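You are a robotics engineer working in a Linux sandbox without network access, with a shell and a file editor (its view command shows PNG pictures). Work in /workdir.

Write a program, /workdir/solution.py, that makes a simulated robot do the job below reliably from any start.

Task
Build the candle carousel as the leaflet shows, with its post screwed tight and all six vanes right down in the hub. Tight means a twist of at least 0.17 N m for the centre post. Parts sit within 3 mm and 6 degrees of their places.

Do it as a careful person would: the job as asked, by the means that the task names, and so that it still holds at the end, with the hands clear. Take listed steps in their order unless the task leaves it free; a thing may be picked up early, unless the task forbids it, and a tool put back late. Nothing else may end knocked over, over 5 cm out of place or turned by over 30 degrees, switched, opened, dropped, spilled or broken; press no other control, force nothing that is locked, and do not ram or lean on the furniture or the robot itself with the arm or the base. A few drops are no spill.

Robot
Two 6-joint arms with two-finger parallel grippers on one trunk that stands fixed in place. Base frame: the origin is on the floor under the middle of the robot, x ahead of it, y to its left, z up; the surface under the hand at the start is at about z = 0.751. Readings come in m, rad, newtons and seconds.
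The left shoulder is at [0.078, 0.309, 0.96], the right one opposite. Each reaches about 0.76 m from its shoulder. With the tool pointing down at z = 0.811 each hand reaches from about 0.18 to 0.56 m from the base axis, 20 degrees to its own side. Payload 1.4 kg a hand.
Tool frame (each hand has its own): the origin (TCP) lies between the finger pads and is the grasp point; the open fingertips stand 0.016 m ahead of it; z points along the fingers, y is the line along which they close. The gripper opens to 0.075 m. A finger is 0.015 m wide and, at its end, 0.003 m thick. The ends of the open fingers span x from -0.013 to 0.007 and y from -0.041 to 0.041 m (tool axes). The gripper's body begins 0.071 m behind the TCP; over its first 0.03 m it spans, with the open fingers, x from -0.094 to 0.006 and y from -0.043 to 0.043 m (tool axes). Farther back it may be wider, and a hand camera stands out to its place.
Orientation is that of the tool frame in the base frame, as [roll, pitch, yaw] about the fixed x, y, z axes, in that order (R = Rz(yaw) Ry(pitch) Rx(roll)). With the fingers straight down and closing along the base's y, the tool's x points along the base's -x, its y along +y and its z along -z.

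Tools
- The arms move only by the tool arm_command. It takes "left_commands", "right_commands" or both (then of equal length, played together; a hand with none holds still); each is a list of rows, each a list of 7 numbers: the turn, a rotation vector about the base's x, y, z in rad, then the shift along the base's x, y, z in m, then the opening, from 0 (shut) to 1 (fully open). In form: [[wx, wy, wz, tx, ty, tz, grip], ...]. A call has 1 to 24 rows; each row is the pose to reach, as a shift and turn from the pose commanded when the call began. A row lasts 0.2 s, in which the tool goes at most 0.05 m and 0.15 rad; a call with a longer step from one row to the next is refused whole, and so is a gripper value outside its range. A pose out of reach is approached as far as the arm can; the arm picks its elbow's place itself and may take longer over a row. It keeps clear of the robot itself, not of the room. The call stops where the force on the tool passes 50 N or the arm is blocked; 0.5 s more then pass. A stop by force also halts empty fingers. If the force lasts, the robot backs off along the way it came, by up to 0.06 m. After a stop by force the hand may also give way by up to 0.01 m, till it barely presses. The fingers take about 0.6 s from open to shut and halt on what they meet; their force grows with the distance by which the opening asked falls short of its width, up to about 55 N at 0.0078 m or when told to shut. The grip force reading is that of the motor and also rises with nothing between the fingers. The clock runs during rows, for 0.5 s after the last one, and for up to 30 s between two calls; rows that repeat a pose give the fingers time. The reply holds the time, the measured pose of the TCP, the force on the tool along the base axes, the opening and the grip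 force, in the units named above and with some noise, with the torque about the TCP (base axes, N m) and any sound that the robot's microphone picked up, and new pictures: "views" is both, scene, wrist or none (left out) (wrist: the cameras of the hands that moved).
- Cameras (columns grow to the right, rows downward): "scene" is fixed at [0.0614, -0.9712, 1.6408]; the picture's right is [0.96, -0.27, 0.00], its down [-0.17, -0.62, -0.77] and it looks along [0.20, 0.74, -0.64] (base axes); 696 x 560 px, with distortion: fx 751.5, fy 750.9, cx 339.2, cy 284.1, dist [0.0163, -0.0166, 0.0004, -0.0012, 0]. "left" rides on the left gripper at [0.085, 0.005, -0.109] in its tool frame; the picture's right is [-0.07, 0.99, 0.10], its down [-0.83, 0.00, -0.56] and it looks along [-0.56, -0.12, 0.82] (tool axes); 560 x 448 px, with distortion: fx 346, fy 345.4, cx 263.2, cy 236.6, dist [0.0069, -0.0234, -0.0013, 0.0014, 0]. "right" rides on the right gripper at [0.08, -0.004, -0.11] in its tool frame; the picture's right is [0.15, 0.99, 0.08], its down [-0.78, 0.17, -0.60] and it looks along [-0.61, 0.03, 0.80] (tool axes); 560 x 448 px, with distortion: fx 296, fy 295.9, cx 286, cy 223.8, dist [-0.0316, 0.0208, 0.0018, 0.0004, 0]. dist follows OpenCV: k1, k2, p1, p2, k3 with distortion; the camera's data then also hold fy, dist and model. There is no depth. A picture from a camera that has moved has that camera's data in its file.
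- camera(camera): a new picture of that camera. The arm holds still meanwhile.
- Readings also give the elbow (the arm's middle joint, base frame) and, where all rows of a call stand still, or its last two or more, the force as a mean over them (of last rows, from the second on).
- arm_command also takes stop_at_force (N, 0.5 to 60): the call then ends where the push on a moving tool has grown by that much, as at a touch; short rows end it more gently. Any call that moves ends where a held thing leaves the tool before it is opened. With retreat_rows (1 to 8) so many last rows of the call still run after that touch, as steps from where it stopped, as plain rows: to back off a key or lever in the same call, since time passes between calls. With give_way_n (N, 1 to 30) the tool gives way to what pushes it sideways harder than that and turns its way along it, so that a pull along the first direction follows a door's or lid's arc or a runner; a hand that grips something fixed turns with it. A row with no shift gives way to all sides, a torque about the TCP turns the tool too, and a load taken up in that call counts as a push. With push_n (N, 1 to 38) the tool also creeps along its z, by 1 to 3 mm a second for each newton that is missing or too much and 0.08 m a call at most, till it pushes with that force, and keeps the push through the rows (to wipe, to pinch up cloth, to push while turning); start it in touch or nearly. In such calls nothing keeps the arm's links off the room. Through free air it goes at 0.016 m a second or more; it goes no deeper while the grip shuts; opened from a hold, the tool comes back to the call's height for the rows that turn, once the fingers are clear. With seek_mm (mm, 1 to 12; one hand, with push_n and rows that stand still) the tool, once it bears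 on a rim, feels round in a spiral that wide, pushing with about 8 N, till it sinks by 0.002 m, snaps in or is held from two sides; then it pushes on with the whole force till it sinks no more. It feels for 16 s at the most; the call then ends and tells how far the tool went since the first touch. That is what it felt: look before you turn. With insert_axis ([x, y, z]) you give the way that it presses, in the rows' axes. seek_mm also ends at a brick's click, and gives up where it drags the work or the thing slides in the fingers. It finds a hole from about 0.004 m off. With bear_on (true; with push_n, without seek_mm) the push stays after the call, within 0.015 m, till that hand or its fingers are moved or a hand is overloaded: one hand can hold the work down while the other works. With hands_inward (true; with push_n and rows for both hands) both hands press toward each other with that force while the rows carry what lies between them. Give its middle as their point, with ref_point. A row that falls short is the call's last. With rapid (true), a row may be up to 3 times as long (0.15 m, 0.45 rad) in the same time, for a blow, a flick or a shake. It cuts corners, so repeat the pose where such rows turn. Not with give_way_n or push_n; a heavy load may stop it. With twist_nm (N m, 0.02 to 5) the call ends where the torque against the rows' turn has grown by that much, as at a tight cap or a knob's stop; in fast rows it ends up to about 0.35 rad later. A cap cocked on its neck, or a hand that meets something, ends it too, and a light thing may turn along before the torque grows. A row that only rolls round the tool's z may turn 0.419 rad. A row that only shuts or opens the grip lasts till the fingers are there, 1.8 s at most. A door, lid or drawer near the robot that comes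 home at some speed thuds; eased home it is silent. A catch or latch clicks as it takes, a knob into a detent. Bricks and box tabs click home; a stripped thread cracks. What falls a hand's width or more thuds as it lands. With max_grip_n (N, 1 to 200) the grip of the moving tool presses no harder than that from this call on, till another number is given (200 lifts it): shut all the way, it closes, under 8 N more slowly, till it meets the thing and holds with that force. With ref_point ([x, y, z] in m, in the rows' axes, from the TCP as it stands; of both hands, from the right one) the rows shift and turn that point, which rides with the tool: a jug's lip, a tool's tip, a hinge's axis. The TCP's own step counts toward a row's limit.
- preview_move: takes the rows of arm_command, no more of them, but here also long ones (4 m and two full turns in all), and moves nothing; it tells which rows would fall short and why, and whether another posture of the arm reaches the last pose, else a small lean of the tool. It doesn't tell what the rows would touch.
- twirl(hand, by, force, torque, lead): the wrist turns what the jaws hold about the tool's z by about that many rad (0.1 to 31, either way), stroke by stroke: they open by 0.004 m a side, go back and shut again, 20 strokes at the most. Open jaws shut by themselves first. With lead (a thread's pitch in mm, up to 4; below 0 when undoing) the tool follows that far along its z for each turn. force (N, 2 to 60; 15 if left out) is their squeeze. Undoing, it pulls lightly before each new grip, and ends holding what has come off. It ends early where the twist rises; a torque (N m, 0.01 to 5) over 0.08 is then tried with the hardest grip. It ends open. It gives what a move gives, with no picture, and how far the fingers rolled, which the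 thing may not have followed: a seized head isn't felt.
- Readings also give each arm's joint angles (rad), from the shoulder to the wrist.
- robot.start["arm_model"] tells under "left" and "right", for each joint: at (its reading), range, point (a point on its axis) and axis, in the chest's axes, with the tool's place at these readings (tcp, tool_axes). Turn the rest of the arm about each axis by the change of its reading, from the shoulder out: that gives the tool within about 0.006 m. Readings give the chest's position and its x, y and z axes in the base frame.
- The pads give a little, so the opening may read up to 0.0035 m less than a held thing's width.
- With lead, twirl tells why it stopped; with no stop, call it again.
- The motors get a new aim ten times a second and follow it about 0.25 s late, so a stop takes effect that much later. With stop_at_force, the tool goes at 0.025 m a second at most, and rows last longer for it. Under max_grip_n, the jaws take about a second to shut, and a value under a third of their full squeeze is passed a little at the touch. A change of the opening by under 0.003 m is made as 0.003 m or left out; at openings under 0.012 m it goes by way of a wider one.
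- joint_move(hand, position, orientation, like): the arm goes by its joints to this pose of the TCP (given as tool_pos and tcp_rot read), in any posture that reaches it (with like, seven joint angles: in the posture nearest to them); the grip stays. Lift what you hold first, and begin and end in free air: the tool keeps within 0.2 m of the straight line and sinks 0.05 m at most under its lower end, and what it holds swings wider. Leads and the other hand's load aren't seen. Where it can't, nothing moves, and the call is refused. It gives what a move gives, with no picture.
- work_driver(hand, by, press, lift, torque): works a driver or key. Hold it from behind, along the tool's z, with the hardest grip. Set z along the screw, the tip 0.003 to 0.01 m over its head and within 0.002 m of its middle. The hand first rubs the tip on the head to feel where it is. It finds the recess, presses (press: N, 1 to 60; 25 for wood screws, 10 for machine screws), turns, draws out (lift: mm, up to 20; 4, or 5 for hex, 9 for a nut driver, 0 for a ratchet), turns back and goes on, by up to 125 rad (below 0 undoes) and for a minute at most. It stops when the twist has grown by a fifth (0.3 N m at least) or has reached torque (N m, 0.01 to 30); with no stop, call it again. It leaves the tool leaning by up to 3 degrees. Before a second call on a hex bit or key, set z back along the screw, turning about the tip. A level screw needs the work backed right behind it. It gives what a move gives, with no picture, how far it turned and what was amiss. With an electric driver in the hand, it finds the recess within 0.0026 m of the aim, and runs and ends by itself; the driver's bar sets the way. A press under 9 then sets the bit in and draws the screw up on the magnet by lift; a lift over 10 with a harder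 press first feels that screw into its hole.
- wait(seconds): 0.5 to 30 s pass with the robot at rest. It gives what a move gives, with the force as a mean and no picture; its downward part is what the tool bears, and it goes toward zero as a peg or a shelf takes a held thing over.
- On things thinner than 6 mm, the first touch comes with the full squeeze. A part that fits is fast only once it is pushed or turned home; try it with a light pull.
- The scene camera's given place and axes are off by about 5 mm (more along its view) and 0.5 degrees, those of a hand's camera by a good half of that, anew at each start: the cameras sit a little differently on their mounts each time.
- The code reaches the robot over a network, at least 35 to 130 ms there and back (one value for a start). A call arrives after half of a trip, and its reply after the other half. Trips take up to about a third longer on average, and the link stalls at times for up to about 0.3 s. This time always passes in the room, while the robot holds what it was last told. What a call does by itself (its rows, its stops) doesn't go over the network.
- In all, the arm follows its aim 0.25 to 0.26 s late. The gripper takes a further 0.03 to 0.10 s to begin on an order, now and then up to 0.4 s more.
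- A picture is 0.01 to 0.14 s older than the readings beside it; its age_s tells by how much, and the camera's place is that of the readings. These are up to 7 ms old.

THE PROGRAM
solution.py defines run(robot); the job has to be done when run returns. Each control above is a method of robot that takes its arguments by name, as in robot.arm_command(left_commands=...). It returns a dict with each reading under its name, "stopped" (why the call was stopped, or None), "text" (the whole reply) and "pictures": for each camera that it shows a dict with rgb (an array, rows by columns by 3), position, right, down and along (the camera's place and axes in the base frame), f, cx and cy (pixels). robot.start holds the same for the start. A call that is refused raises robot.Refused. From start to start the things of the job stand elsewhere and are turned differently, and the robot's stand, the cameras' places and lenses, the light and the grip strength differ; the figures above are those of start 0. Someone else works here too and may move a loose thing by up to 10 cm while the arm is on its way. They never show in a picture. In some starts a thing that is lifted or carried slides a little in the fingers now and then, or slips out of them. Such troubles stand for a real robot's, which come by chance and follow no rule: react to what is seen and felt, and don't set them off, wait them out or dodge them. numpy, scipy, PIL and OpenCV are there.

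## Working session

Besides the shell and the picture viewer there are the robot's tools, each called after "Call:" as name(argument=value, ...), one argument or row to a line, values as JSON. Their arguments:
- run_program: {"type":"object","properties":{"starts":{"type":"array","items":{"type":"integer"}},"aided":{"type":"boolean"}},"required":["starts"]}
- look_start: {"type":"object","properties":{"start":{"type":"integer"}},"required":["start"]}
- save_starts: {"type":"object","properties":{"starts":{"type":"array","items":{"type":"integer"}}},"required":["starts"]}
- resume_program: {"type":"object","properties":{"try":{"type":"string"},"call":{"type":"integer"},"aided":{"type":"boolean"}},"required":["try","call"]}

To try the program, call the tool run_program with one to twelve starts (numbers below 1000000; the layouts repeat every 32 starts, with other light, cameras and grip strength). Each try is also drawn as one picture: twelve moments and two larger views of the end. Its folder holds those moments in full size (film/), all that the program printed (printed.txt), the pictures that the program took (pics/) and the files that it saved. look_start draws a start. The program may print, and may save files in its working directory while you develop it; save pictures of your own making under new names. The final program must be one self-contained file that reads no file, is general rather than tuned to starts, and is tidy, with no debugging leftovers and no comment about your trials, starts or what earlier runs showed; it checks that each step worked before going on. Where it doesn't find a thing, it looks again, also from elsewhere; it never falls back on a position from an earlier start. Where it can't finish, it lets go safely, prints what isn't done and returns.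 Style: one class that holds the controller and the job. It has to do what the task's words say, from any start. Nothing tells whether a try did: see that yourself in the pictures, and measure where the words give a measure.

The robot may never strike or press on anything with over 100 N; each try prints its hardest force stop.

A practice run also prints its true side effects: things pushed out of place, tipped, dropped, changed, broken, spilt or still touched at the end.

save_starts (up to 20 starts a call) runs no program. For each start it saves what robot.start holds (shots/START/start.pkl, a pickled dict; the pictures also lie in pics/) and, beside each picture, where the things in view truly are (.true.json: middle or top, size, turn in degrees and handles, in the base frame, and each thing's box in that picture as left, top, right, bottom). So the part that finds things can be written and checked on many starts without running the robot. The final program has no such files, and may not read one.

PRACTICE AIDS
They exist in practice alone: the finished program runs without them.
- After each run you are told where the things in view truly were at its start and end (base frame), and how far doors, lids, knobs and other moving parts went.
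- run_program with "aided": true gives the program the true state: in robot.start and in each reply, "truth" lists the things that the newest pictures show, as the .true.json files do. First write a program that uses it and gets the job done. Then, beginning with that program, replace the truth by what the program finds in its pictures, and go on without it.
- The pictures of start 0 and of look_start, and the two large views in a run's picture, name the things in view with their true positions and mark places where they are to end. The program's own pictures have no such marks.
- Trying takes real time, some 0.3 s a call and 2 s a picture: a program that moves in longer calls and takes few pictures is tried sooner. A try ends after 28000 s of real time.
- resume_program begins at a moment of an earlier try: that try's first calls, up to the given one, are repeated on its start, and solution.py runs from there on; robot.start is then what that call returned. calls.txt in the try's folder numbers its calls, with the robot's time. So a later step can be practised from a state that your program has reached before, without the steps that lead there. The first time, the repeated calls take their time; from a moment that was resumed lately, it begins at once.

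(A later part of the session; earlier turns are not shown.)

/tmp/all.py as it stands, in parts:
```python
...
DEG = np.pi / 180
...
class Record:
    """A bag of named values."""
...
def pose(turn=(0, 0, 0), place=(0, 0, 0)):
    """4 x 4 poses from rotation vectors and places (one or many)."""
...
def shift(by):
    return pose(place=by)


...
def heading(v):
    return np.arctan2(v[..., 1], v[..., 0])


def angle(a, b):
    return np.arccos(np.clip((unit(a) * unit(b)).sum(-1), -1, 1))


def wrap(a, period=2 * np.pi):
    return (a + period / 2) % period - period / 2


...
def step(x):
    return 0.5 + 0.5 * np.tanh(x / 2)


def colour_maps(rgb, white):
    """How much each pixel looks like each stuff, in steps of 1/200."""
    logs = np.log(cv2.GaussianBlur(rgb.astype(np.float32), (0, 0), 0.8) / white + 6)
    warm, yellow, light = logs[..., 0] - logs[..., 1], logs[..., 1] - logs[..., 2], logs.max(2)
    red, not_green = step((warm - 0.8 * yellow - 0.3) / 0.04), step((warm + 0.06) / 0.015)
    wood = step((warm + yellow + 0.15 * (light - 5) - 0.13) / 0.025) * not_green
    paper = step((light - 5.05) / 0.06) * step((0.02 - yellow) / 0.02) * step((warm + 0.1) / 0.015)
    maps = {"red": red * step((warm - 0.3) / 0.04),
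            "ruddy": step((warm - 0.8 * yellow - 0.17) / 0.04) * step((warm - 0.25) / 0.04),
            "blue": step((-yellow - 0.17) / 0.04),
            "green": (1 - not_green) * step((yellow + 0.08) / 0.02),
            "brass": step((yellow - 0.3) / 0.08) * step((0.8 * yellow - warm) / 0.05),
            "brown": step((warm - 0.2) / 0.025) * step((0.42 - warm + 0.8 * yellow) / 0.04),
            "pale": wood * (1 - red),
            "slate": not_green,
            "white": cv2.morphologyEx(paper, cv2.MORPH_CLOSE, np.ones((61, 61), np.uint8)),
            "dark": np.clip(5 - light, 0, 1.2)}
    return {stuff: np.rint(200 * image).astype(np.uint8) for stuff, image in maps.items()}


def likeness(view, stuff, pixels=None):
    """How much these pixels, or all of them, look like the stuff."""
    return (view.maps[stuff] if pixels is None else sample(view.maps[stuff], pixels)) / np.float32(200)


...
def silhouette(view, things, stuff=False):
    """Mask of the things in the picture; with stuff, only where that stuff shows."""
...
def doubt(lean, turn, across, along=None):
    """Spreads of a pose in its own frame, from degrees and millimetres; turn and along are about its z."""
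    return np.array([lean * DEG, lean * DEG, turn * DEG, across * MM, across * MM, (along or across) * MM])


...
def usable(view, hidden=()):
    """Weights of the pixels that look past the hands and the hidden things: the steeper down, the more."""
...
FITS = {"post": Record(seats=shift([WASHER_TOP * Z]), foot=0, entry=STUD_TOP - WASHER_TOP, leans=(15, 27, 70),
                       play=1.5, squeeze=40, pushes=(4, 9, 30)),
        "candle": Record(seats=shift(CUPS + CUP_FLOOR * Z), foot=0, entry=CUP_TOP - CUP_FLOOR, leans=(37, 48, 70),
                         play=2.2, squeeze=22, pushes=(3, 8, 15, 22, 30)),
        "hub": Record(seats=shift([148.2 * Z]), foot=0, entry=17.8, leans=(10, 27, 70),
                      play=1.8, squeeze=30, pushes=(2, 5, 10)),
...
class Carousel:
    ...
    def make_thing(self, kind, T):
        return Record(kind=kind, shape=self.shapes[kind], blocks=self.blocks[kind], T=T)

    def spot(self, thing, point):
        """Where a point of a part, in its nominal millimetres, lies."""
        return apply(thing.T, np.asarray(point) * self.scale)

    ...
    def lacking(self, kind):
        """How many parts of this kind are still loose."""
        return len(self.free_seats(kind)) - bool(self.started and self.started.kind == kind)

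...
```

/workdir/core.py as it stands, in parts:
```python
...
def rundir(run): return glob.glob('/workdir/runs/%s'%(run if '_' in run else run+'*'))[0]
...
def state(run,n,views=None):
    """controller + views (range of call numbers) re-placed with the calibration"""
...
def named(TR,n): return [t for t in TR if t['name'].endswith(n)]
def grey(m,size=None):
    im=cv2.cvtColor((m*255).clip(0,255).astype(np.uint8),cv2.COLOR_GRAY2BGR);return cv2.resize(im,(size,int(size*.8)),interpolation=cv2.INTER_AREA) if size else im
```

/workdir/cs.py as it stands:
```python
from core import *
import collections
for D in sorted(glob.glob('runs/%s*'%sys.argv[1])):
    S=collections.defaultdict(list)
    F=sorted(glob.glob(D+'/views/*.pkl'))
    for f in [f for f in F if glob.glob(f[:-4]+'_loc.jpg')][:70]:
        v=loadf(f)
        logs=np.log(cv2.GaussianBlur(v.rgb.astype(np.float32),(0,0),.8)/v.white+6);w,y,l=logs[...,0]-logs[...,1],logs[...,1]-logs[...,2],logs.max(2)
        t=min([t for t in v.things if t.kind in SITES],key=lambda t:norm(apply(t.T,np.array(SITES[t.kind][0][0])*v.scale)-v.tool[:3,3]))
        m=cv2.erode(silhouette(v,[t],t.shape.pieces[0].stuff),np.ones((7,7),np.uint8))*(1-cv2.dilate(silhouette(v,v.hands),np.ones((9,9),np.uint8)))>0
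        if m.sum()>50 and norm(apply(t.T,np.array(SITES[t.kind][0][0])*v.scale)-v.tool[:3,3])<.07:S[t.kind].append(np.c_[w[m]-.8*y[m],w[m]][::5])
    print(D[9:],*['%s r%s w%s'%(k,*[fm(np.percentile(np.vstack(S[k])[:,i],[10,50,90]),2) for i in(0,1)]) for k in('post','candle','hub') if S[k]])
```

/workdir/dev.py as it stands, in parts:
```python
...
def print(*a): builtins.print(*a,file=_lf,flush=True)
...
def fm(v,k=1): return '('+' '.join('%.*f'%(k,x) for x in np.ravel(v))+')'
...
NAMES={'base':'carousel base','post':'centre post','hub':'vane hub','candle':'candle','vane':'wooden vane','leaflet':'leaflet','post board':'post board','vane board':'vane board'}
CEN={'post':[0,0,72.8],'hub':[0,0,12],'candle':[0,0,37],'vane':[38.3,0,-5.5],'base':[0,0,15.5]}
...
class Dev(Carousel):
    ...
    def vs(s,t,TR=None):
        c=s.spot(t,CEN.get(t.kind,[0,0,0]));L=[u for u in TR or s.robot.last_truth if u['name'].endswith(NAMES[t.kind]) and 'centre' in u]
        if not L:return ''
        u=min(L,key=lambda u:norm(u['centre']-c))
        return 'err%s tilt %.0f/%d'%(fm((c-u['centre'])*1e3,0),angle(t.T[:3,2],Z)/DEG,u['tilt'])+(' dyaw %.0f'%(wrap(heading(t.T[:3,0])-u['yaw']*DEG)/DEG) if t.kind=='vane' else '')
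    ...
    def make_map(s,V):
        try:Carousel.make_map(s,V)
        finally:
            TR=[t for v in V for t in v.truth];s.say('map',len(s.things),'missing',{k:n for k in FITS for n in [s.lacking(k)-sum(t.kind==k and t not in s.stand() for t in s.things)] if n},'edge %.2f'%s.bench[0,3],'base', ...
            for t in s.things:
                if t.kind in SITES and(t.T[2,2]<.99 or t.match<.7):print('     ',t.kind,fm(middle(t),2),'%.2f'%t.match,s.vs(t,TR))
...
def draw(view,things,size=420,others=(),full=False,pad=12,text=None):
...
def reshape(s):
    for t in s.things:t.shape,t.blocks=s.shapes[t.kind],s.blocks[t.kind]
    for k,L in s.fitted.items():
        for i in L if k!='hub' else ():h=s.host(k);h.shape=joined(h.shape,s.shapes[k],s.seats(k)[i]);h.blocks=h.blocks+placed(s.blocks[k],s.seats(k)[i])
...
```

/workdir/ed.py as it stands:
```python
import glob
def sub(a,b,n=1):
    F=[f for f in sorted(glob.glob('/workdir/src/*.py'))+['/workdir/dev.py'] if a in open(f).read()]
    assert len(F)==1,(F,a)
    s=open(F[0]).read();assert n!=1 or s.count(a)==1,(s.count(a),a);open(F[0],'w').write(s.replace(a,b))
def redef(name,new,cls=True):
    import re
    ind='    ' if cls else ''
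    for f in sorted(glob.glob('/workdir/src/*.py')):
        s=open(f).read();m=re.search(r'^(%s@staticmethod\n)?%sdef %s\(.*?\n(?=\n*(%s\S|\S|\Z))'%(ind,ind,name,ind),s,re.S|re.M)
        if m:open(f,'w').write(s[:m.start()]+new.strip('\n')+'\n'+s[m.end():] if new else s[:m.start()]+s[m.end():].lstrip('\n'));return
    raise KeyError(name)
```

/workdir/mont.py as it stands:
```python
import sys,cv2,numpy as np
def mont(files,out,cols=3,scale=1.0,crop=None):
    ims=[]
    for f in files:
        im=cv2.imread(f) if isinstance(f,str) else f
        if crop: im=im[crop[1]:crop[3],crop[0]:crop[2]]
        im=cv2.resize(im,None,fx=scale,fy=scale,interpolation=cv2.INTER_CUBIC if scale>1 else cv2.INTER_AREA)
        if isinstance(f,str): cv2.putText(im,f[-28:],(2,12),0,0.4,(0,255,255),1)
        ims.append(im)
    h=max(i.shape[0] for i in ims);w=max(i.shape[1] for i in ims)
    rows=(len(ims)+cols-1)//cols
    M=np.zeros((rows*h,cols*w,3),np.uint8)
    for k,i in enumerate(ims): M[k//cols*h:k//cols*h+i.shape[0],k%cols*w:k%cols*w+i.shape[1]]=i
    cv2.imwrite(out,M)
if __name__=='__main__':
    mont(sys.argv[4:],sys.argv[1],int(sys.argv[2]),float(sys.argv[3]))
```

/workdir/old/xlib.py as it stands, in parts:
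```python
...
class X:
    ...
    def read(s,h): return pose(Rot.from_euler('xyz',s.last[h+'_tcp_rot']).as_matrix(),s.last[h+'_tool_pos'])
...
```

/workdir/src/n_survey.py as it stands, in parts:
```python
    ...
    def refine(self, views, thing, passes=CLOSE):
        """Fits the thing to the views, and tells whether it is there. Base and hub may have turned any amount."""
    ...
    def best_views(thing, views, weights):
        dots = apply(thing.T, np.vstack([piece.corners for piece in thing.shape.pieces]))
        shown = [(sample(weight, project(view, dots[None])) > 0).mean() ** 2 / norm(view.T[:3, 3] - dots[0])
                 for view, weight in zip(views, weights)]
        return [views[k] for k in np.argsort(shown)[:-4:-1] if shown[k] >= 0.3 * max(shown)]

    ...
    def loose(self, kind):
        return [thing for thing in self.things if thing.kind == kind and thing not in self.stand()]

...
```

Call:
run_program(
  starts=[1,2,4,8,19,23,1031],
  aided=true,
)

```text
start 1: the program ran to its end; ended at 1743 s after 948 calls; force stops 0; side effects: carousel vane is still touched; picture: runs/035_start1/film.png
truly, at the start (base frame, m): carousel base middle [0.499, -0.046, 0.776], turned 3.0 degrees; thin red candle middle [0.433, -0.274, 0.814], turned 108.0 degrees; thin red candle middle [0.435, -0.324, 0.814], turned 75.0 degrees; thin red candle middle [0.437, -0.374, 0.814], turned -18.0 degrees; thin red candle middle [0.439, -0.423, 0.814], turned -76.0 degrees; vane hub middle [0.562, -0.266, 0.783], turned 89.0 degrees; wooden vane middle [0.442, 0.33, 0.791], turned -93.0 degrees; wooden vane middle [0.527, 0.325, 0.791], turned -93.0 degrees; wooden vane middle [0.611, 0.321, 0.791], turned -93.0 degrees; wooden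 vane middle [0.435, 0.203, 0.791], turned -93.0 degrees; wooden vane middle [0.515, 0.145, 0.771], turned 56.0 degrees; wooden vane middle [0.604, 0.193, 0.791], turned -93.0 degrees; centre post middle [0.61, -0.374, 0.849], turned 104.0 degrees; black bag middle [0.275, 0.787, 0.958], its own corners [[0.13, 0.601, 0.957], [0.392, 0.583, 0.96], [0.42, 0.981, 0.957], [0.157, 1.0, 0.957]], 100% lying open; mould half middle [0.535, -0.608, 0.813], turned 161.0 degrees; vane board middle [0.523, 0.26, 0.776], turned -93.0 degrees
truly, at the end (base frame, m): carousel base middle [0.463, -0.008, 0.776], turned -163.0 degrees; thin red candle middle [0.417, 0.017, 0.818], turned 120.0 degrees; thin red candle middle [0.439, -0.054, 0.818], turned -172.0 degrees; thin red candle middle [0.509, -0.032, 0.817], turned 116.0 degrees; thin red candle middle [0.487, 0.038, 0.817], turned -174.0 degrees; vane hub middle [0.463, -0.007, 0.932], turned 142.0 degrees; wooden vane middle [0.41, 0.132, 0.77], turned 144.0 degrees; wooden vane middle [0.464, 0.342, 1.034], turned -177.0 degrees; wooden vane middle [0.612, 0.321, 0.791], turned -93.0 degrees; wooden vane middle [0.508, -0.043, 0.947], turned -38.0 degrees; wooden vane middle [0.417, 0.029, 0.943], turned 142.0 degrees; wooden vane middle [0.605, 0.194, 0.791], turned -93.0 degrees; centre post middle [0.463, -0.008, 0.86], turned 115.0 degrees; vane board middle [0.524, 0.26, 0.776], turned -93.0 degrees; carousel post board middle [0.52, -0.346, 0.774], turned -88.0 degrees; mould half middle [0.535, -0.608, 0.813], turned 161.0 degrees

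start 2: the program ran to its end; ended at 2440 s after 1246 calls; force stops 0; side effects: none; picture: runs/035_start2/film.png
truly, at the start (base frame, m): carousel base middle [0.472, 0.139, 0.756], turned 142.0 degrees; thin red candle middle [0.391, -0.097, 0.792], turned -115.0 degrees; thin red candle middle [0.39, -0.143, 0.792], turned 149.0 degrees; thin red candle middle [0.389, -0.189, 0.792], turned -179.0 degrees; thin red candle middle [0.388, -0.235, 0.792], turned -38.0 degrees; vane hub middle [0.52, -0.156, 0.763], turned -79.0 degrees; wooden vane middle [0.406, 0.501, 0.77], turned -109.0 degrees; wooden vane middle [0.48, 0.475, 0.77], turned -109.0 degrees; wooden vane middle [0.554, 0.45, 0.77], turned -109.0 degrees; wooden vane middle [0.367, 0.389, 0.77], turned -109.0 degrees; wooden vane middle [0.455, 0.336, 0.757], turned 73.0 degrees; wooden vane middle [0.515, 0.338, 0.77], turned -109.0 degrees; centre post middle [0.504, -0.207, 0.824], turned -90.0 degrees; carousel post board middle [0.468, -0.168, 0.754], turned -91.0 degrees; vane board middle [0.46, 0.417, 0.756], turned -109.0 degrees
truly, at the end (base frame, m): carousel base middle [0.368, 0.052, 0.756], turned 88.0 degrees; thin red candle middle [0.401, 0.017, 0.794], turned -84.0 degrees; thin red candle middle [0.333, 0.019, 0.794], turned 99.0 degrees; thin red candle middle [0.361, -0.195, 0.792], turned -176.0 degrees; thin red candle middle [0.334, 0.087, 0.795], turned 3.0 degrees; vane hub middle [0.489, -0.15, 0.763], turned -75.0 degrees; wooden vane middle [0.406, 0.501, 0.77], turned -109.0 degrees; wooden vane middle [0.48, 0.475, 0.77], turned -109.0 degrees; wooden vane middle [0.554, 0.45, 0.77], turned -109.0 degrees; wooden vane middle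 [0.367, 0.389, 0.77], turned -109.0 degrees; wooden vane middle [0.455, 0.336, 0.757], turned 73.0 degrees; wooden vane middle [0.515, 0.338, 0.77], turned -109.0 degrees; centre post middle [0.368, 0.052, 0.834], turned 4.0 degrees; vane board middle [0.46, 0.417, 0.756], turned -109.0 degrees; carousel post board middle [0.438, -0.166, 0.754], turned -86.0 degrees

start 4: the program ran to its end; ended at 2768 s after 1416 calls; force stops 0; side effects: none; picture: runs/035_start4/film.png
truly, at the start (base frame, m): carousel base middle [0.441, 0.127, 0.759], turned -36.0 degrees; thin red candle middle [0.399, -0.064, 0.798], turned 121.0 degrees; thin red candle middle [0.4, -0.115, 0.798], turned 119.0 degrees; thin red candle middle [0.401, -0.167, 0.798], turned -18.0 degrees; thin red candle middle [0.402, -0.218, 0.798], turned 158.0 degrees; vane hub middle [0.509, -0.053, 0.766], turned 14.0 degrees; wooden vane middle [0.313, 0.484, 0.754], turned -16.0 degrees; wooden vane middle [0.424, 0.505, 0.775], turned -82.0 degrees; wooden vane middle [0.51, 0.517, 0.775], turned -82.0 degrees; wooden vane middle [0.299, 0.319, 0.759], turned 139.0 degrees; wooden vane middle [0.46, 0.345, 0.759], turned -98.0 degrees; wooden vane middle [0.561, 0.388, 0.76], turned -105.0 degrees; centre post middle [0.573, -0.178, 0.834], turned 128.0 degrees; vane board middle [0.434, 0.437, 0.758], turned -82.0 degrees; carousel post board middle [0.488, -0.14, 0.756], turned -89.0 degrees; carousel leaflet middle [0.725, 0.186, 0.874], turned -84.0 degrees
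truly, at the end (base frame, m): carousel base middle [0.382, 0.102, 0.759], turned -55.0 degrees; thin red candle middle [0.373, 0.049, 0.802], turned -155.0 degrees; thin red candle middle [0.329, 0.111, 0.802], turned 174.0 degrees; thin red candle middle [0.391, 0.155, 0.802], turned -167.0 degrees; vane hub middle [0.382, 0.102, 0.92], turned -72.0 degrees; wooden vane middle [0.343, 0.057, 0.935], turned -132.0 degrees; wooden vane middle [0.364, 0.158, 0.936], turned 108.0 degrees; wooden vane middle [0.423, 0.146, 0.933], turned 48.0 degrees; wooden vane middle [0.324, 0.114, 0.936], turned 168.0 degrees; wooden vane middle [0.401, 0.044, 0.931], turned -72.0 degrees; wooden vane middle [0.441, 0.088, 0.931], turned -13.0 degrees; centre post middle [0.382, 0.102, 0.846], turned -104.0 degrees; vane board middle [0.434, 0.437, 0.758], turned -82.0 degrees; carousel post board middle [0.488, -0.14, 0.756], turned -89.0 degrees

start 8: the program ran to its end; ended at 2688 s after 1373 calls; force stops 0; side effects: none; picture: runs/035_start8/film.png
truly, at the start (base frame, m): carousel base middle [0.54, 0.143, 0.764], turned 39.0 degrees; thin red candle middle [0.483, -0.094, 0.803], turned -152.0 degrees; thin red candle middle [0.493, -0.143, 0.803], turned -52.0 degrees; thin red candle middle [0.503, -0.193, 0.803], turned 65.0 degrees; thin red candle middle [0.513, -0.243, 0.803], turned 18.0 degrees; vane hub middle [0.613, -0.098, 0.771], turned 145.0 degrees; wooden vane middle [0.449, 0.488, 0.779], turned -92.0 degrees; wooden vane middle [0.535, 0.485, 0.779], turned -92.0 degrees; wooden vane middle [0.724, 0.485, 0.758], turned -100.0 degrees; wooden vane middle [0.418, 0.351, 0.759], turned -40.0 degrees; wooden vane middle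 [0.53, 0.355, 0.779], turned -92.0 degrees; wooden vane middle [0.617, 0.352, 0.779], turned -92.0 degrees; centre post middle [0.656, -0.195, 0.838], turned -166.0 degrees; mould half middle [0.517, 0.672, 0.8], turned 68.0 degrees; vane board middle [0.532, 0.418, 0.763], turned -92.0 degrees; carousel post board middle [0.583, -0.151, 0.761], turned -79.0 degrees
truly, at the end (base frame, m): carousel base middle [0.476, 0.071, 0.764], turned -31.0 degrees; thin red candle middle [0.425, 0.058, 0.807], turned -145.0 degrees; thin red candle middle [0.463, 0.122, 0.806], turned -65.0 degrees; thin red candle middle [0.489, 0.019, 0.806], turned 131.0 degrees; thin red candle middle [0.528, 0.083, 0.806], turned 145.0 degrees; vane hub middle [0.476, 0.071, 0.922], turned 171.0 degrees; wooden vane middle [0.418, 0.08, 0.935], turned 171.0 degrees; wooden vane middle [0.535, 0.485, 0.779], turned -92.0 degrees; wooden vane middle [0.724, 0.485, 0.758], turned -100.0 degrees; wooden vane middle [0.418, 0.351, 0.759], turned -40.0 degrees; wooden vane middle [0.534, 0.062, 0.937], turned -9.0 degrees; wooden vane middle [0.617, 0.352, 0.779], turned -92.0 degrees; centre post middle [0.476, 0.071, 0.849], turned -55.0 degrees; vane board middle [0.532, 0.418, 0.763], turned -92.0 degrees; mould half middle [0.517, 0.672, 0.8], turned 68.0 degrees

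start 19: the program ran to its end; ended at 1832 s after 939 calls; force stops 0; side effects: carousel vane is still touched; picture: runs/035_start19/film.png
truly, at the start (base frame, m): carousel base middle [0.519, -0.101, 0.767], turned -80.0 degrees; thin red candle middle [0.474, -0.314, 0.807], turned -139.0 degrees; thin red candle middle [0.476, -0.366, 0.807], turned -11.0 degrees; thin red candle middle [0.478, -0.417, 0.807], turned -102.0 degrees; thin red candle middle [0.48, -0.469, 0.807], turned 96.0 degrees; vane hub middle [0.558, -0.292, 0.774], turned -172.0 degrees; wooden vane middle [0.504, 0.271, 0.783], turned -94.0 degrees; wooden vane middle [0.591, 0.265, 0.783], turned -94.0 degrees; wooden vane middle [0.679, 0.258, 0.783], turned -94.0 degrees; wooden vane middle [0.494, 0.14, 0.783], turned -94.0 degrees; wooden vane middle [0.572, 0.101, 0.762], turned 75.0 degrees; wooden vane middle [0.669, 0.126, 0.783], turned -94.0 degrees; centre post middle [0.625, -0.43, 0.842], turned -147.0 degrees; black bag middle [0.334, 0.753, 0.948], its own corners [[0.186, 0.57, 0.948], [0.448, 0.548, 0.95], [0.483, 0.946, 0.947], [0.221, 0.968, 0.947]], 100% lying open; candle pack middle [0.046, 0.671, 0.971], turned -6.0 degrees; candle pack middle [0.047, 0.672, 0.955], turned -9.0 degrees
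truly, at the end (base frame, m): carousel base middle [0.485, -0.03, 0.767], turned -141.0 degrees; thin red candle middle [0.491, 0.024, 0.81], turned -162.0 degrees; thin red candle middle [0.539, -0.036, 0.81], turned 36.0 degrees; thin red candle middle [0.432, -0.024, 0.81], turned -108.0 degrees; thin red candle middle [0.479, -0.083, 0.81], turned 131.0 degrees; vane hub middle [0.485, -0.03, 0.928], turned -129.0 degrees; wooden vane middle [0.425, -0.02, 0.939], turned 171.0 degrees; wooden vane middle [0.591, 0.265, 0.783], turned -94.0 degrees; wooden vane middle [0.514, -0.031, 1.046], turned 132.0 degrees; wooden vane middle [0.572, 0.101, 0.762], turned 75.0 degrees; centre post middle [0.485, -0.03, 0.854], turned 114.0 degrees; carousel leaflet middle [0.838, -0.119, 0.882], turned -95.0 degrees; vane board middle [0.586, 0.196, 0.766], turned -94.0 degrees; carousel post board middle [0.564, -0.388, 0.764], turned -88.0 degrees

start 23: the program ran to its end; ended at 1868 s after 991 calls; force stops 1, the hardest at 60 N; side effects: carousel vane is still touched; picture: runs/035_start23/film.png
truly, at the start (base frame, m): carousel base middle [0.502, -0.115, 0.772], turned 170.0 degrees; thin red candle middle [0.414, -0.332, 0.812], turned 37.0 degrees; thin red candle middle [0.421, -0.383, 0.812], turned 170.0 degrees; thin red candle middle [0.428, -0.434, 0.812], turned 158.0 degrees; thin red candle middle [0.435, -0.485, 0.812], turned 174.0 degrees; vane hub middle [0.547, -0.349, 0.78], turned 107.0 degrees; wooden vane middle [0.445, 0.241, 0.769], turned 145.0 degrees; wooden vane middle [0.572, 0.246, 0.788], turned -94.0 degrees; wooden vane middle [0.71, 0.232, 0.774], turned 78.0 degrees; wooden vane middle [0.475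, 0.12, 0.788], turned -94.0 degrees; wooden vane middle [0.542, 0.064, 0.769], turned -118.0 degrees; wooden vane middle [0.65, 0.108, 0.788], turned -94.0 degrees; centre post middle [0.584, -0.414, 0.848], turned -65.0 degrees; mould half middle [0.393, -0.648, 0.805], turned 39.0 degrees; black bag middle [0.32, 0.743, 0.953], its own corners [[0.166, 0.565, 0.953], [0.428, 0.534, 0.956], [0.474, 0.931, 0.953], [0.212, 0.962, 0.953]], 100% lying open; mould half middle [0.595, 0.433, 0.805], turned 108.0 degrees
truly, at the end (base frame, m): carousel base middle [0.467, -0.053, 0.772], turned 111.0 degrees; thin red candle middle [0.489, -0.004, 0.816], turned 49.0 degrees; thin red candle middle [0.516, -0.075, 0.815], turned -134.0 degrees; thin red candle middle [0.445, -0.102, 0.816], turned -150.0 degrees; thin red candle middle [0.418, -0.031, 0.815], turned 177.0 degrees; vane hub middle [0.467, -0.053, 0.933], turned 150.0 degrees; wooden vane middle [0.519, -0.022, 0.946], turned 31.0 degrees; wooden vane middle [0.572, 0.246, 0.788], turned -94.0 degrees; wooden vane middle [0.71, 0.232, 0.774], turned 78.0 degrees; wooden vane middle [0.525, -0.345, 1.046], turned -4.0 degrees; wooden vane middle [0.542, 0.064, 0.769], turned -118.0 degrees; wooden vane middle [0.65, 0.108, 0.788], turned -94.0 degrees; centre post middle [0.467, -0.053, 0.859], turned 39.0 degrees; carousel post board middle [0.511, -0.397, 0.77], turned -82.0 degrees; black bag middle [0.32, 0.743, 0.953], its own corners [[0.166, 0.565, 0.953], [0.428, 0.534, 0.956], [0.474, 0.931, 0.953], [0.212, 0.962, 0.953]], 100% lying open; mould half middle [0.595, 0.433, 0.805], turned 108.0 degrees

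start 1031: the program ran to its end; ended at 223 s after 120 calls; force stops 0; side effects: none; picture: runs/035_start1031/film.png
truly, at the start (base frame, m): carousel base middle [0.396, 0.047, 0.766], turned 124.0 degrees; thin red candle middle [0.356, -0.222, 0.805], turned -74.0 degrees; thin red candle middle [0.36, -0.273, 0.805], turned 36.0 degrees; thin red candle middle [0.365, -0.323, 0.805], turned 35.0 degrees; thin red candle middle [0.369, -0.374, 0.805], turned 154.0 degrees; vane hub middle [0.469, -0.224, 0.773], turned -111.0 degrees; wooden vane middle [0.347, 0.375, 0.761], turned 8.0 degrees; wooden vane middle [0.476, 0.347, 0.767], turned -173.0 degrees; wooden vane middle [0.565, 0.372, 0.781], turned -95.0 degrees; wooden vane middle [0.382, 0.258, 0.781], turned -95.0 degrees; wooden vane middle [0.467, 0.25, 0.781], turned -95.0 degrees; wooden vane middle [0.595, 0.238, 0.767], turned -112.0 degrees; centre post middle [0.532, -0.305, 0.84], turned -178.0 degrees; carousel post board middle [0.448, -0.291, 0.763], turned -85.0 degrees; vane board middle [0.473, 0.313, 0.765], turned -95.0 degrees; carousel leaflet middle [0.724, -0.003, 0.881], turned -92.0 degrees
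truly, at the end (base frame, m): carousel base middle [0.396, 0.047, 0.766], turned 124.0 degrees; thin red candle middle [0.356, -0.222, 0.805], turned -74.0 degrees; thin red candle middle [0.36, -0.273, 0.805], turned 36.0 degrees; thin red candle middle [0.365, -0.323, 0.805], turned 35.0 degrees; thin red candle middle [0.369, -0.374, 0.805], turned 154.0 degrees; vane hub middle [0.469, -0.224, 0.773], turned -111.0 degrees; wooden vane middle [0.347, 0.375, 0.761], turned 8.0 degrees; wooden vane middle [0.476, 0.347, 0.767], turned -173.0 degrees; wooden vane middle [0.565, 0.372, 0.781], turned -95.0 degrees; wooden vane middle [0.382, 0.258, 0.781], turned -95.0 degrees; wooden vane middle [0.467, 0.25, 0.781], turned -95.0 degrees; wooden vane middle [0.595, 0.238, 0.767], turned -112.0 degrees; centre post middle [0.532, -0.305, 0.84], turned -178.0 degrees; carousel post board middle [0.448, -0.291, 0.763], turned -85.0 degrees; vane board middle [0.473, 0.313, 0.765], turned -95.0 degrees; black bag middle [0.18, 0.838, 0.947], its own corners [[0.04, 0.648, 0.947], [0.303, 0.637, 0.95], [0.32, 1.037, 0.947], [0.057, 1.047, 0.947]], 100% lying open
```

```bash
cd /workdir && ./sm
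```

```text
035_start1 #948 t1743 END real 1857 cpu 137 post 1 candle 4 hub 1 vane 2 relay 0
   #647 vane: the vane sticks. [install fetch pick]
   #834 vane: no hand can take hold of the hub. [turn_hub reach_for reach_for]
   #859 vane: no hand can take hold of the hub. [turn_hub reach_for reach_for]
   #923 vane: no hand can take hold of the hub. [turn_hub reach_for reach_for]
   #948 vane: no hand can take hold of the hub. [turn_hub reach_for reach_for]
035_start2 #1246 t2440 END real 2352 cpu 357 post 1 candle 3 hub 0 vane 0 relay 0
   #613 candle: no loose candle is in sight. [install fetch pick]
   #734 candle: the candle isn't where it was seen. [reach_for locate locate]
   #961 candle: no loose candle is in sight. [install fetch pick]
   #1103 candle: no loose candle is in sight. [install fetch pick]
   #1246 candle: no loose candle is in sight. [install fetch pick]
035_start4 #1416 t2768 END real 3001 cpu 249 post 1 candle 4 hub 1 vane 6 relay 7
   #538 candle: the right arm fell short. [follow play send]
   #965 vane: the fingers don't get round the vane. [pick reach_for reach_for]
   #1020 vane: the fingers don't get round the vane. [pick reach_for reach_for]
   #1077 vane: the fingers don't get round the vane. [pick reach_for reach_for]
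035_start8 #1373 t2688 END real 2723 cpu 319 post 1 candle 4 hub 1 vane 2 relay 0
   #491 candle: the candle doesn't sit right down. [install]
   #791 hub: the hub isn't where it was seen. [reach_for locate locate]
   #1065 vane: the vane doesn't sit right down. [install]
   #1239 vane: the vane or its seat isn't where it should be. [install measure measure]
   #1373 vane: the vane isn't where it was seen. [reach_for locate locate]
035_start19 #939 t1832 END real 1984 cpu 178 post 1 candle 4 hub 1 vane 1 relay 11
   #473 candle: the candle doesn't sit right down. [install]
   #825 vane: no hand gets the vane the right way round. [install fetch]
   #916 vane: no hand gets the vane the right way round. [install fetch]
   #916 vane: no room for the left arm. [free_hands put_down choose]
   #939 vane: the vane isn't where it was seen. [reach_for locate locate]
035_start23 #991 t1868 END real 1977 cpu 206 post 1 candle 4 hub 1 vane 1 relay 3
   #819 vane: no hand can take hold of the hub. [turn_hub reach_for reach_for]
   #832 vane: stopped in row 15 (left hand): the arm was blocked (forearm on something outside) [travel play send]
   #854 vane: stopped in row 6 (left hand): the force on the tool passed its limit at 60 N (the [travel play send]
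   #905 vane: stopped in row 3 (left hand): the arm was blocked (forearm on something outside); [travel play send]
   #991 vane: no hand can take hold of the hub. [turn_hub reach_for reach_for]
035_start1031 #120 t223 END real 242 cpu 38 post 0 candle 0 hub 0 vane 0 relay 0
     File "solution.py", line 1620, in turn_hub
       turns = self.askew(arm, self.hub.T @ self.seats("vane")[self.free_seats("vane")] @ grasp) / DEG
                               ^^^^^^^^^^
   AttributeError: 'NoneType' object has no attribute 'T'
```

```bash
cd /workdir && export OMP_NUM_THREADS=1 && ./lr 035_start2 0 740 'meas|stroke|locate base|vane|held|seat|CHECK' | head -50; cat > t7.py <<'E'
from core import *
s,V,TR=state('035_start2',1103,(962,1010));W=[usable(v) for v in V];b=[t for t in s.things if t.kind=='post board'][0];IM=[]
u=named(TR,'post board')[0];print('board',fm(b.T[:3,3]-u['centre'],3),heading(b.T[:3,0])/DEG,u['yaw'],'%.2f'%b.match)
t=s.make_thing('candle',shift([0.361,-0.195,s.table+.014]));t.doubt=doubt(1.5,3,5,2);vs=s.best_views(t,V,W);T0=t.T;ok=s.refine(vs,t);print(ok,t.match,t.fill)
for v in vs:
    w=Record(**vars(v));w.rgb=grey(likeness(v,'red'));IM+=[draw(v,[t],200,pad=40),draw(w,[t],200,pad=40)]
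mont(IM,'v/a.png',6,1)
E
python3 t7.py; python3 cs.py 035
```

```text
#56 cal (0.7709470590565175, 10, 10) scale 0.999 [1.0] err(-10 17 -1) tilt 0/0
#56 map 12 missing {'candle': 4} edge 0.24 base (0.461 0.157 0.739) 0.83
#63 grasp left base cost 1.5 r0 w19 lean 23 slack 0.78 lag(-0.4 0.1 0.5) F(-2 0 1) w37.1
#101 cal (1.0899113181775735, 14, 14) scale 0.992 [1.0] err(-7 13 1) tilt 0/0
#135 map 12 missing {'candle': 4} edge 0.24 base (0.358 0.053 0.741) 0.85
#169 map 14 missing {'candle': 2} edge 0.24 base (0.354 0.055 0.741) 0.82
#204 map 14 missing {'candle': 2} edge 0.24 base (0.355 0.056 0.742) 0.84
#206 locate post (0.4 -0.1 -1.3)d (1.1 0.9 1.1)mm m0.97 err(4 17 -2) tilt 0/0
#208 locate post (0.0 -0.0 0.3)d (1.3 0.7 -0.2)mm m0.97 err(4 16 -2) tilt 0/0
#212 grasp right post cost 1.8 r0 w22 lean 30 slack 0.69 lag(-0.1 0.7 0.0) F(0 1 -0) w40.0
#246 locate post (-0.8 -0.6 -0.3)d (1.8 0.1 -0.4)mm m0.83 err(-6 12 0) tilt 0/0
#248 locate post (-0.0 -1.5 2.0)d (2.3 -0.5 -0.5)mm m0.80 err(-6 12 -0) tilt 2/0
#250 grasp right post cost 5.7 r1 w22 lean 23 slack 0.46 lag(-0.1 -0.3 0.7) F(1 -1 1) w41.0
#493 tighten (0.21 0.18 0.14 0.18 0.29 0.29 0.17 0.17 0.16 0.27 0.41 0.29 0.19 0.22 0.32 0.32 0.24 0.31)
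#504 locate candle (0.1 0.1 -0.2)d (-3.5 0.4 1.4)mm m0.89 err(0 14 -2) tilt 0/0
#506 locate candle (-0.2 -0.4 -0.3)d (-0.3 0.3 0.1)mm m0.89 err(1 15 -2) tilt 1/0
#509 grasp right candle cost 1.7 r0 w12 lean 45 slack 0.71 lag(0.1 -0.2 -0.9) F(-0 0 1) w29.6
#563 locate candle (0.2 0.0 0.2)d (-0.4 1.5 0.5)mm m0.96 err(5 12 -2) tilt 0/0
#565 locate candle (0.1 -0.2 -0.3)d (0.6 0.3 0.2)mm m0.96 err(6 11 -2) tilt 0/0
#568 grasp right candle cost 1.7 r0 w12 lean 45 slack 0.62 lag(0.2 0.5 -0.2) F(0 1 1) w30.0
Setback: no loose candle is in sight.
#613 at install > fetch > pick
#647 map 11 missing {'candle': 2} edge 0.24 base (0.367 0.057 0.740) 0.86
#681 map 11 missing {'candle': 2} edge 0.24 base (0.367 0.057 0.740) 0.86
#715 map 13 missing {} edge 0.24 base (0.367 0.058 0.740) 0.86
#726 grasp left base cost 5.6 r1 w22 lean 23 slack 0.69 lag(-0.5 -0.5 0.1) F(0 0 1) w40.0
#734 locate candle (-0.0 0.0 -0.0)d (-0.0 -0.0 0.0)mm m0.14 err(2 -82 -0) tilt 4/0
Setback: the candle isn't where it was seen.
#734 at install > fetch > pick > reach_for > reach_for > locate > locate
board (0.002 0.013 -0.015) -83.73308816254517 -86.0 0.78
False 0.19101123595505617 0.02446153836372571
start1 post r(0.02 0.06 0.09) w(0.29 0.32 0.35) candle r(0.47 1.06 1.20) w(0.59 1.01 1.13) hub r(0.72 1.01 1.32) w(0.68 1.00 1.20)
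start1031
start19 post r(0.10 0.14 0.17) w(0.32 0.35 0.38) candle r(0.06 0.88 1.05) w(0.32 0.99 1.10) hub r(0.40 0.53 0.72) w(0.50 0.84 1.02)
start2 post r(0.06 0.10 0.14) w(0.32 0.35 0.38) candle r(-0.02 0.48 0.67) w(0.17 0.91 1.01)
start23 post r(0.00 0.04 0.07) w(0.29 0.32 0.35) candle r(0.10 0.83 0.93) w(0.37 0.75 0.85) hub r(0.28 0.43 0.56) w(0.55 0.82 0.98)
start4 post r(0.20 0.24 0.28) w(0.41 0.45 0.49) candle r(0.44 1.46 1.71) w(0.51 1.20 1.37) hub r(0.51 0.67 0.96) w(0.61 0.89 1.11)
start8 post r(0.09 0.12 0.16) w(0.27 0.32 0.35) candle r(0.12 0.57 0.68) w(0.30 0.69 0.78) hub r(-0.04 0.65 0.85) w(0.01 0.69 0.84)
```

View /workdir/v/a.png

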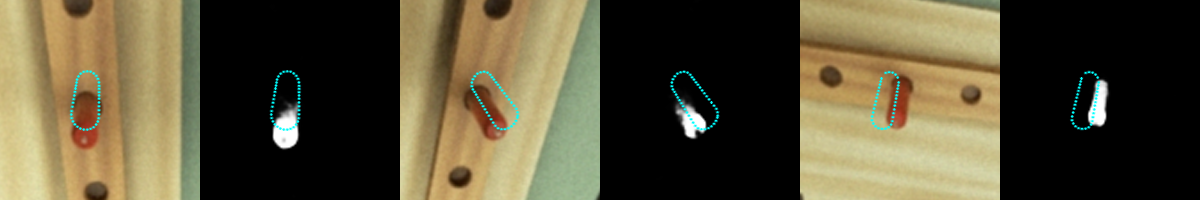

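```bash
cd /workdir && export OMP_NUM_THREADS=1 && cat > tg.py <<'E'
import glob,re,sys
for d in sorted(glob.glob('runs/%s*'%sys.argv[1])):
    L=[l for l in open(d+'/out.txt') if re.search(' meas post|stroke|tighten',l)];o=[];ns=sum('stroke' in l for l in L)
    for i,l in enumerate(L):
        if 'tighten' in l:
            f=lambda l:[int(x) for x in re.search(r'\) (-?\d+) \d+ P(-?\d+)',l).groups()]
            w=lambda a:(a+180)%360-180
            z,a,b=f(L[i-3]),f(L[i-1]),f(L[i+1]);o.append('prev %s B%d rel%d | B%d rel%d %s %s'%(L[i-2].split()[-1],w(a[0]-z[0]),w(a[1]-z[1]-a[0]+z[0]),w(b[0]-a[0]),w(b[1]-a[1]-b[0]+a[0]),re.search(r' h\S+',L[i+1])[0],l.split('tighten')[1].strip().replace('0.','.')))
    if o:print(d[5:],ns,*o)
E
python3 tg.py '03[45]'; python3 - <<'E'
from ed import *
sub('''"red": red * step((warm - 0.3) / 0.04),''','''"red": step((warm - 0.3 * yellow - 0.34) / 0.03),''')
E
cat > mt.py <<'E'
from core import *
import re,multiprocessing as mp
def one(D):
    L=open(D+'/out.txt').read();c=[int(x) for x in re.findall(r'#(\d+) t\d+ cal',L)];n=[x for x in map(int,re.findall(r'#(\d+) t\d+ CHECKPOINT',L)) if len(c)>1 and x>c[1] and os.path.exists(D+'/state_%d.pkl'%x)]
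    if not n:return ''
    o=[]
    for st,rng in ((c[0],(0,c[0])),(n[0],(c[1]+1,c[1]+35))):
        s,V,TR=state(D[5:],st,rng);reshape(s);s.started=None
        try:s.make_map(V)
        except Setback as e:o.append(str(e))
        o.append('|')
        for k in FITS:
            if len(s.loose(k))<s.lacking(k):o.append('MISS %d %s'%(s.lacking(k)-len(s.loose(k)),k))
            for t in s.loose(k):
                c_=s.spot(t,CEN[k]);u=min(named(TR,NAMES[k]),key=lambda u:norm(u['centre']-c_))
                if norm(u['centre']-c_)>.035 or abs(angle(t.T[:3,2],Z)/DEG-u['tilt'])>12 or k=='vane' and abs(wrap(heading(t.T[:3,0])-u['yaw']*DEG))>.2:o.append('BAD %s %s m%.2f f%.2f %s'%(k,fm(c_,2),t.match,t.fill,Dev.vs(s,t,TR)))
            if s.loose(k):o.append('%s%.0f/%.0f'%(k[0],100*min(t.match for t in s.loose(k)),100*min(t.fill for t in s.loose(k))))
    return D[5:]+' '+' '.join(o)
if __name__=='__main__':
    with mp.Pool(2) as p:print('\n'.join(x for x in p.map(one,sorted(glob.glob('runs/%s*'%sys.argv[1])),1) if x and(len(sys.argv)<3 or re.search('MISS|BAD|sight',x))))
E
python3 mt.py '03[45]'
```

```text
034_start0 16 prev 0.15 B-44 rel-35 | B-13 rel-3  h-0.2 (.16 .40 .48 .41 .43)
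034_start3 22 prev 0.14 B0 rel-79 | B-2 rel-18  h-0.1 (.06 .14 .04 .09 .44 .57)
034_start5 17 prev 0.05 B-41 rel-38 | B-17 rel-4  h-0.1 (.21 .31 .45 .35 .29 .32)
034_start6 18 prev 0.13 B-3 rel-76 | B-11 rel-10  h-0.2 (.13 .18 .24 .20 .21 .43 .42 .50 .53)
034_start7 17 prev 0.17 B-35 rel-43 | B-5 rel-12  h-0.1 (.25 .28 .25 .51 .56)
035_start1 18 prev 0.15 B-57 rel-21 | B-3 rel0  h-0.3 (.55 .63)
035_start19 20 prev 0.26 B-12 rel-65 | B0 rel0  h0.0 (.59)
035_start2 22 prev 0.16 B-5 rel-73 | B0 rel0  h-0.2 (.21 .18 .14 .18 .29 .29 .17 .17 .16 .27 .41 .29 .19 .22 .32 .32 .24 .31)
035_start23 18 prev 0.24 B-45 rel-31 | B0 rel0  h0.0 (.55)
035_start4 22 prev 0.29 B-16 rel-60 | B0 rel0  h-0.2 (.57)
035_start8 22 prev 0.40 B-25 rel-34 | B-1 rel0  h0.2 (.57)
034_start0 | p95/99 c85/98 h99/100 v59/100 | p93/99 c80/90 h98/100 v84/100
034_start3 | p94/99 c84/86 h99/100 v88/94 | p95/99 c63/98 h100/100 v87/96
034_start4 | p96/97 c86/100 h100/99 v88/99 | p95/97 c87/100 h99/100 v96/99
034_start5 | p96/97 c86/99 h100/99 v83/86 | p95/98 c81/98 h99/99 MISS 2 vane v92/93
034_start6 | p96/98 c84/98 h97/99 v86/95 | p96/97 c85/98 h96/100 v78/94
034_start7 | p95/96 c86/97 h98/100 v96/97 | p96/96 c79/99 h99/100 v96/99
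035_start1 | p95/93 c86/100 h97/100 v94/92 | p96/92 c83/99 h95/100 v92/82
035_start19 | p97/95 c89/100 h96/100 v89/94 | p97/94 c88/100 h95/100 v92/82
035_start2 | p89/98 c85/97 h98/97 v95/99 | p89/98 c64/99 h98/100 BAD vane (0.53 0.48 0.77) m0.94 f1.00 err(-24 26 1) tilt 2/2 dyaw 2 v90/98
035_start23 | p97/91 c91/100 h100/98 MISS 2 vane v84/81 | p95/90 c82/98 h100/98 MISS 2 vane v95/80
035_start4 | p96/97 c86/100 h100/99 v90/99 | p94/97 c87/100 h99/100 v96/99
035_start8 | p95/97 c87/94 h99/100 MISS 2 vane BAD vane (0.70 0.47 0.76) m0.69 f0.88 err(-21 -18 4) tilt 45/137 dyaw -2 v69/83 | p97/97 c87/96 h100/100 MISS 1 vane BAD vane (0.71 0.47 0.76) m0.69 f0.87 err(-14 -15 3) tilt 46/137 dyaw -4 v69/77
```

```bash
cd /workdir && export OMP_NUM_THREADS=1 && cat > mv.py <<'E'
from core import *
import re
IM=[]
for run in sys.argv[1:]:
    D=rundir(run);L=open(D+'/out.txt').read();c=[int(x) for x in re.findall(r'#(\d+) t\d+ cal',L)];n=[x for x in map(int,re.findall(r'#(\d+) t\d+ CHECKPOINT',L)) if x>c[1]]
    s,V,TR=state(run,n[0],(c[1]+1,c[1]+35));reshape(s);R=[];rf=s.refine
    def refine(vs,t,*a):
        T=t.T;r=rf(vs,t,*a);R.append((t,vs,T));return r
    s.refine=refine;s.make_map(V);b=[t for t in s.things if t.kind=='vane board'][0];u=named(TR,'vane board')[0]
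    print(run,'board',fm(b.T[:2,3]-u['centre'][:2],3),round(heading(b.T[:3,0])/DEG),u['yaw'],'%.2f'%b.match)
    for u in named(TR,'wooden vane'):
        d=lambda t:norm(s.spot(t,CEN['vane'])-u['centre'])
        if all(d(t)>.04 or abs(angle(t.T[:3,2],Z)/DEG-u['tilt'])>12 for t in s.loose('vane')):
            C=sorted([r for r in R if r[0].kind=='vane' and d(r[0])<.05],key=lambda r:-r[0].support)
            print(' ',u['centre'],u['yaw'],u['tilt'],['m%.2f f%.2f %s'%(t.match,t.fill,Dev.vs(s,t,TR)) for t,vs,T in C[:2]])
            if C:t,vs,T=C[0]
            else:t=s.make_thing('vane',pose(u['yaw']*DEG*Z,u['centre'])@shift(-.04*X));vs=s.best_views(t,V,[usable(v) for v in V])
            IM+=[draw(v,[t],200,pad=40) for v in (vs*3)[:3]]
mont(IM,'v/a.png',6,1)
E
python3 mv.py 034_start5 035_start23 035_start8
```

```text
034_start5 board (-0.019 0.004) -82 -83.0 0.70
  [0.39, 0.309, 0.788] -83.0 2 ['m0.96 f0.56 err(-18 5 3) tilt 1/2 dyaw 1', 'm0.98 f0.58 err(-18 5 0) tilt 1/2 dyaw 1']
  [0.477, 0.32, 0.788] -83.0 2 ['m0.99 f0.53 err(-14 8 1) tilt 2/2 dyaw 2', 'm0.97 f0.63 err(-15 9 2) tilt 3/2 dyaw 2']
035_start23 board (0.008 -0.004) -95 -94.0 0.59
  [0.71, 0.232, 0.774] 78.0 18 ['m0.83 f0.57 err(13 -3 -8) tilt 17/18 dyaw 0', 'm0.48 f0.58 err(23 1 -5) tilt 93/18 dyaw -168']
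  [0.65, 0.108, 0.788] -94.0 2 ['m0.80 f0.31 err(4 -1 -1) tilt 2/2 dyaw -1']
035_start8 board (-0.001 -0.009) -93 -92.0 0.63
  [0.418, 0.351, 0.759] -40.0 31 ['m0.99 f0.74 err(0 -6 -3) tilt 32/31 dyaw -0', 'm0.99 f0.74 err(0 -6 -4) tilt 32/31 dyaw -0']
  [0.617, 0.352, 0.779] -92.0 2 ['m0.63 f0.58 err(-2 -10 -2) tilt 2/2 dyaw -1']
```

View /workdir/v/a.png

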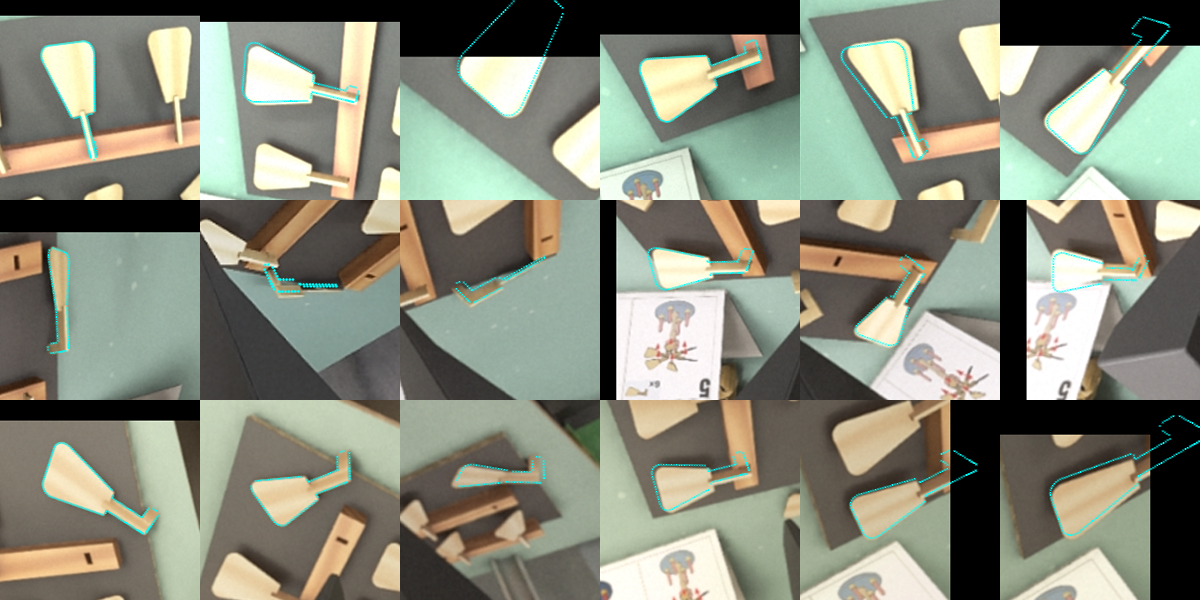

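```bash
cd /workdir && export OMP_NUM_THREADS=1 && cat > cs2.py <<'E'
from core import *
import re
for D in sorted(glob.glob('runs/%s*'%sys.argv[1])):
    L=open(D+'/out.txt').read();c=[int(x) for x in re.findall(r'#(\d+) t\d+ cal',L)];n=[x for x in map(int,re.findall(r'#(\d+) t\d+ CHECKPOINT',L)) if len(c)>1 and x>c[1] and os.path.exists(D+'/state_%d.pkl'%x)]
    if not n:continue
    s,V,TR=state(D[5:],n[0],(c[1]+1,c[1]+17));B=[];W=[]
    for v in V:
        logs=np.log(cv2.GaussianBlur(v.rgb.astype(np.float32),(0,0),.8)/v.white+6);f=np.dstack([logs[...,0]-logs[...,2],logs.max(2)])
        th=[t for t in s.things if t.kind=='vane board']+s.loose('vane');free=1-cv2.dilate(silhouette(v,v.hands),np.ones((15,15),np.uint8))
        B.append(f[cv2.erode(silhouette(v,th,'slate'),np.ones((21,21),np.uint8))*free>0]);W.append(f[cv2.erode(silhouette(v,th[1:]),np.ones((15,15),np.uint8))*free>0])
    B,W=np.vstack(B),np.vstack(W);P=lambda a:fm(np.percentile(a,[5,50,95]),2)
    print(D[9:],fm(v.white,2),'board',P(B[:,0]),P(B[:,1]),'vane',P(W[:,0]),P(W[:,1]))
E
python3 cs2.py '03[45]'
```

```text
start0 (0.98 1.06 0.96) board (0.01 0.03 0.07) (4.23 4.58 4.71) vane (0.18 0.32 0.46) (5.29 5.49 5.56)
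start3 (1.05 0.98 0.97) board (-0.01 0.02 0.06) (4.08 4.44 4.60) vane (0.13 0.21 0.29) (5.20 5.45 5.49)
start4 (0.99 1.03 0.98) board (-0.01 0.01 0.05) (4.34 4.61 4.74) vane (0.16 0.25 0.33) (5.29 5.45 5.50)
start5 (0.98 1.04 0.97) board (-0.00 0.03 0.29) (4.57 4.91 5.58) vane (0.08 0.23 0.35) (5.49 5.58 5.58)
start6 (1.03 0.99 0.98) board (0.01 0.04 0.08) (4.18 4.68 4.85) vane (0.12 0.21 0.35) (5.17 5.35 5.45)
start7 (1.00 1.00 1.00) board (-0.01 0.02 0.05) (4.21 4.61 4.73) vane (0.15 0.25 0.42) (5.19 5.37 5.45)
start1 (1.03 1.01 0.96) board (0.01 0.04 0.08) (4.02 4.41 4.67) vane (0.06 0.29 0.46) (5.36 5.46 5.55)
start19 (1.05 1.03 0.92) board (-0.02 0.00 0.03) (4.19 4.42 4.59) vane (0.19 0.30 0.49) (5.18 5.33 5.38)
start2 (1.07 1.00 0.93) board (-0.01 0.01 0.04) (4.29 4.59 4.77) vane (0.16 0.28 0.43) (5.25 5.40 5.47)
start23 (1.04 1.00 0.96) board (0.02 0.04 0.07) (4.41 4.57 4.73) vane (-0.02 0.16 0.27) (5.39 5.50 5.56)
start4 (0.99 1.03 0.98) board (-0.01 0.01 0.05) (4.24 4.62 4.78) vane (0.16 0.24 0.33) (5.29 5.46 5.55)
start8 (1.09 1.02 0.89) board (-0.04 -0.01 0.14) (4.29 4.69 5.31) vane (0.06 0.15 0.26) (5.27 5.39 5.47)
```

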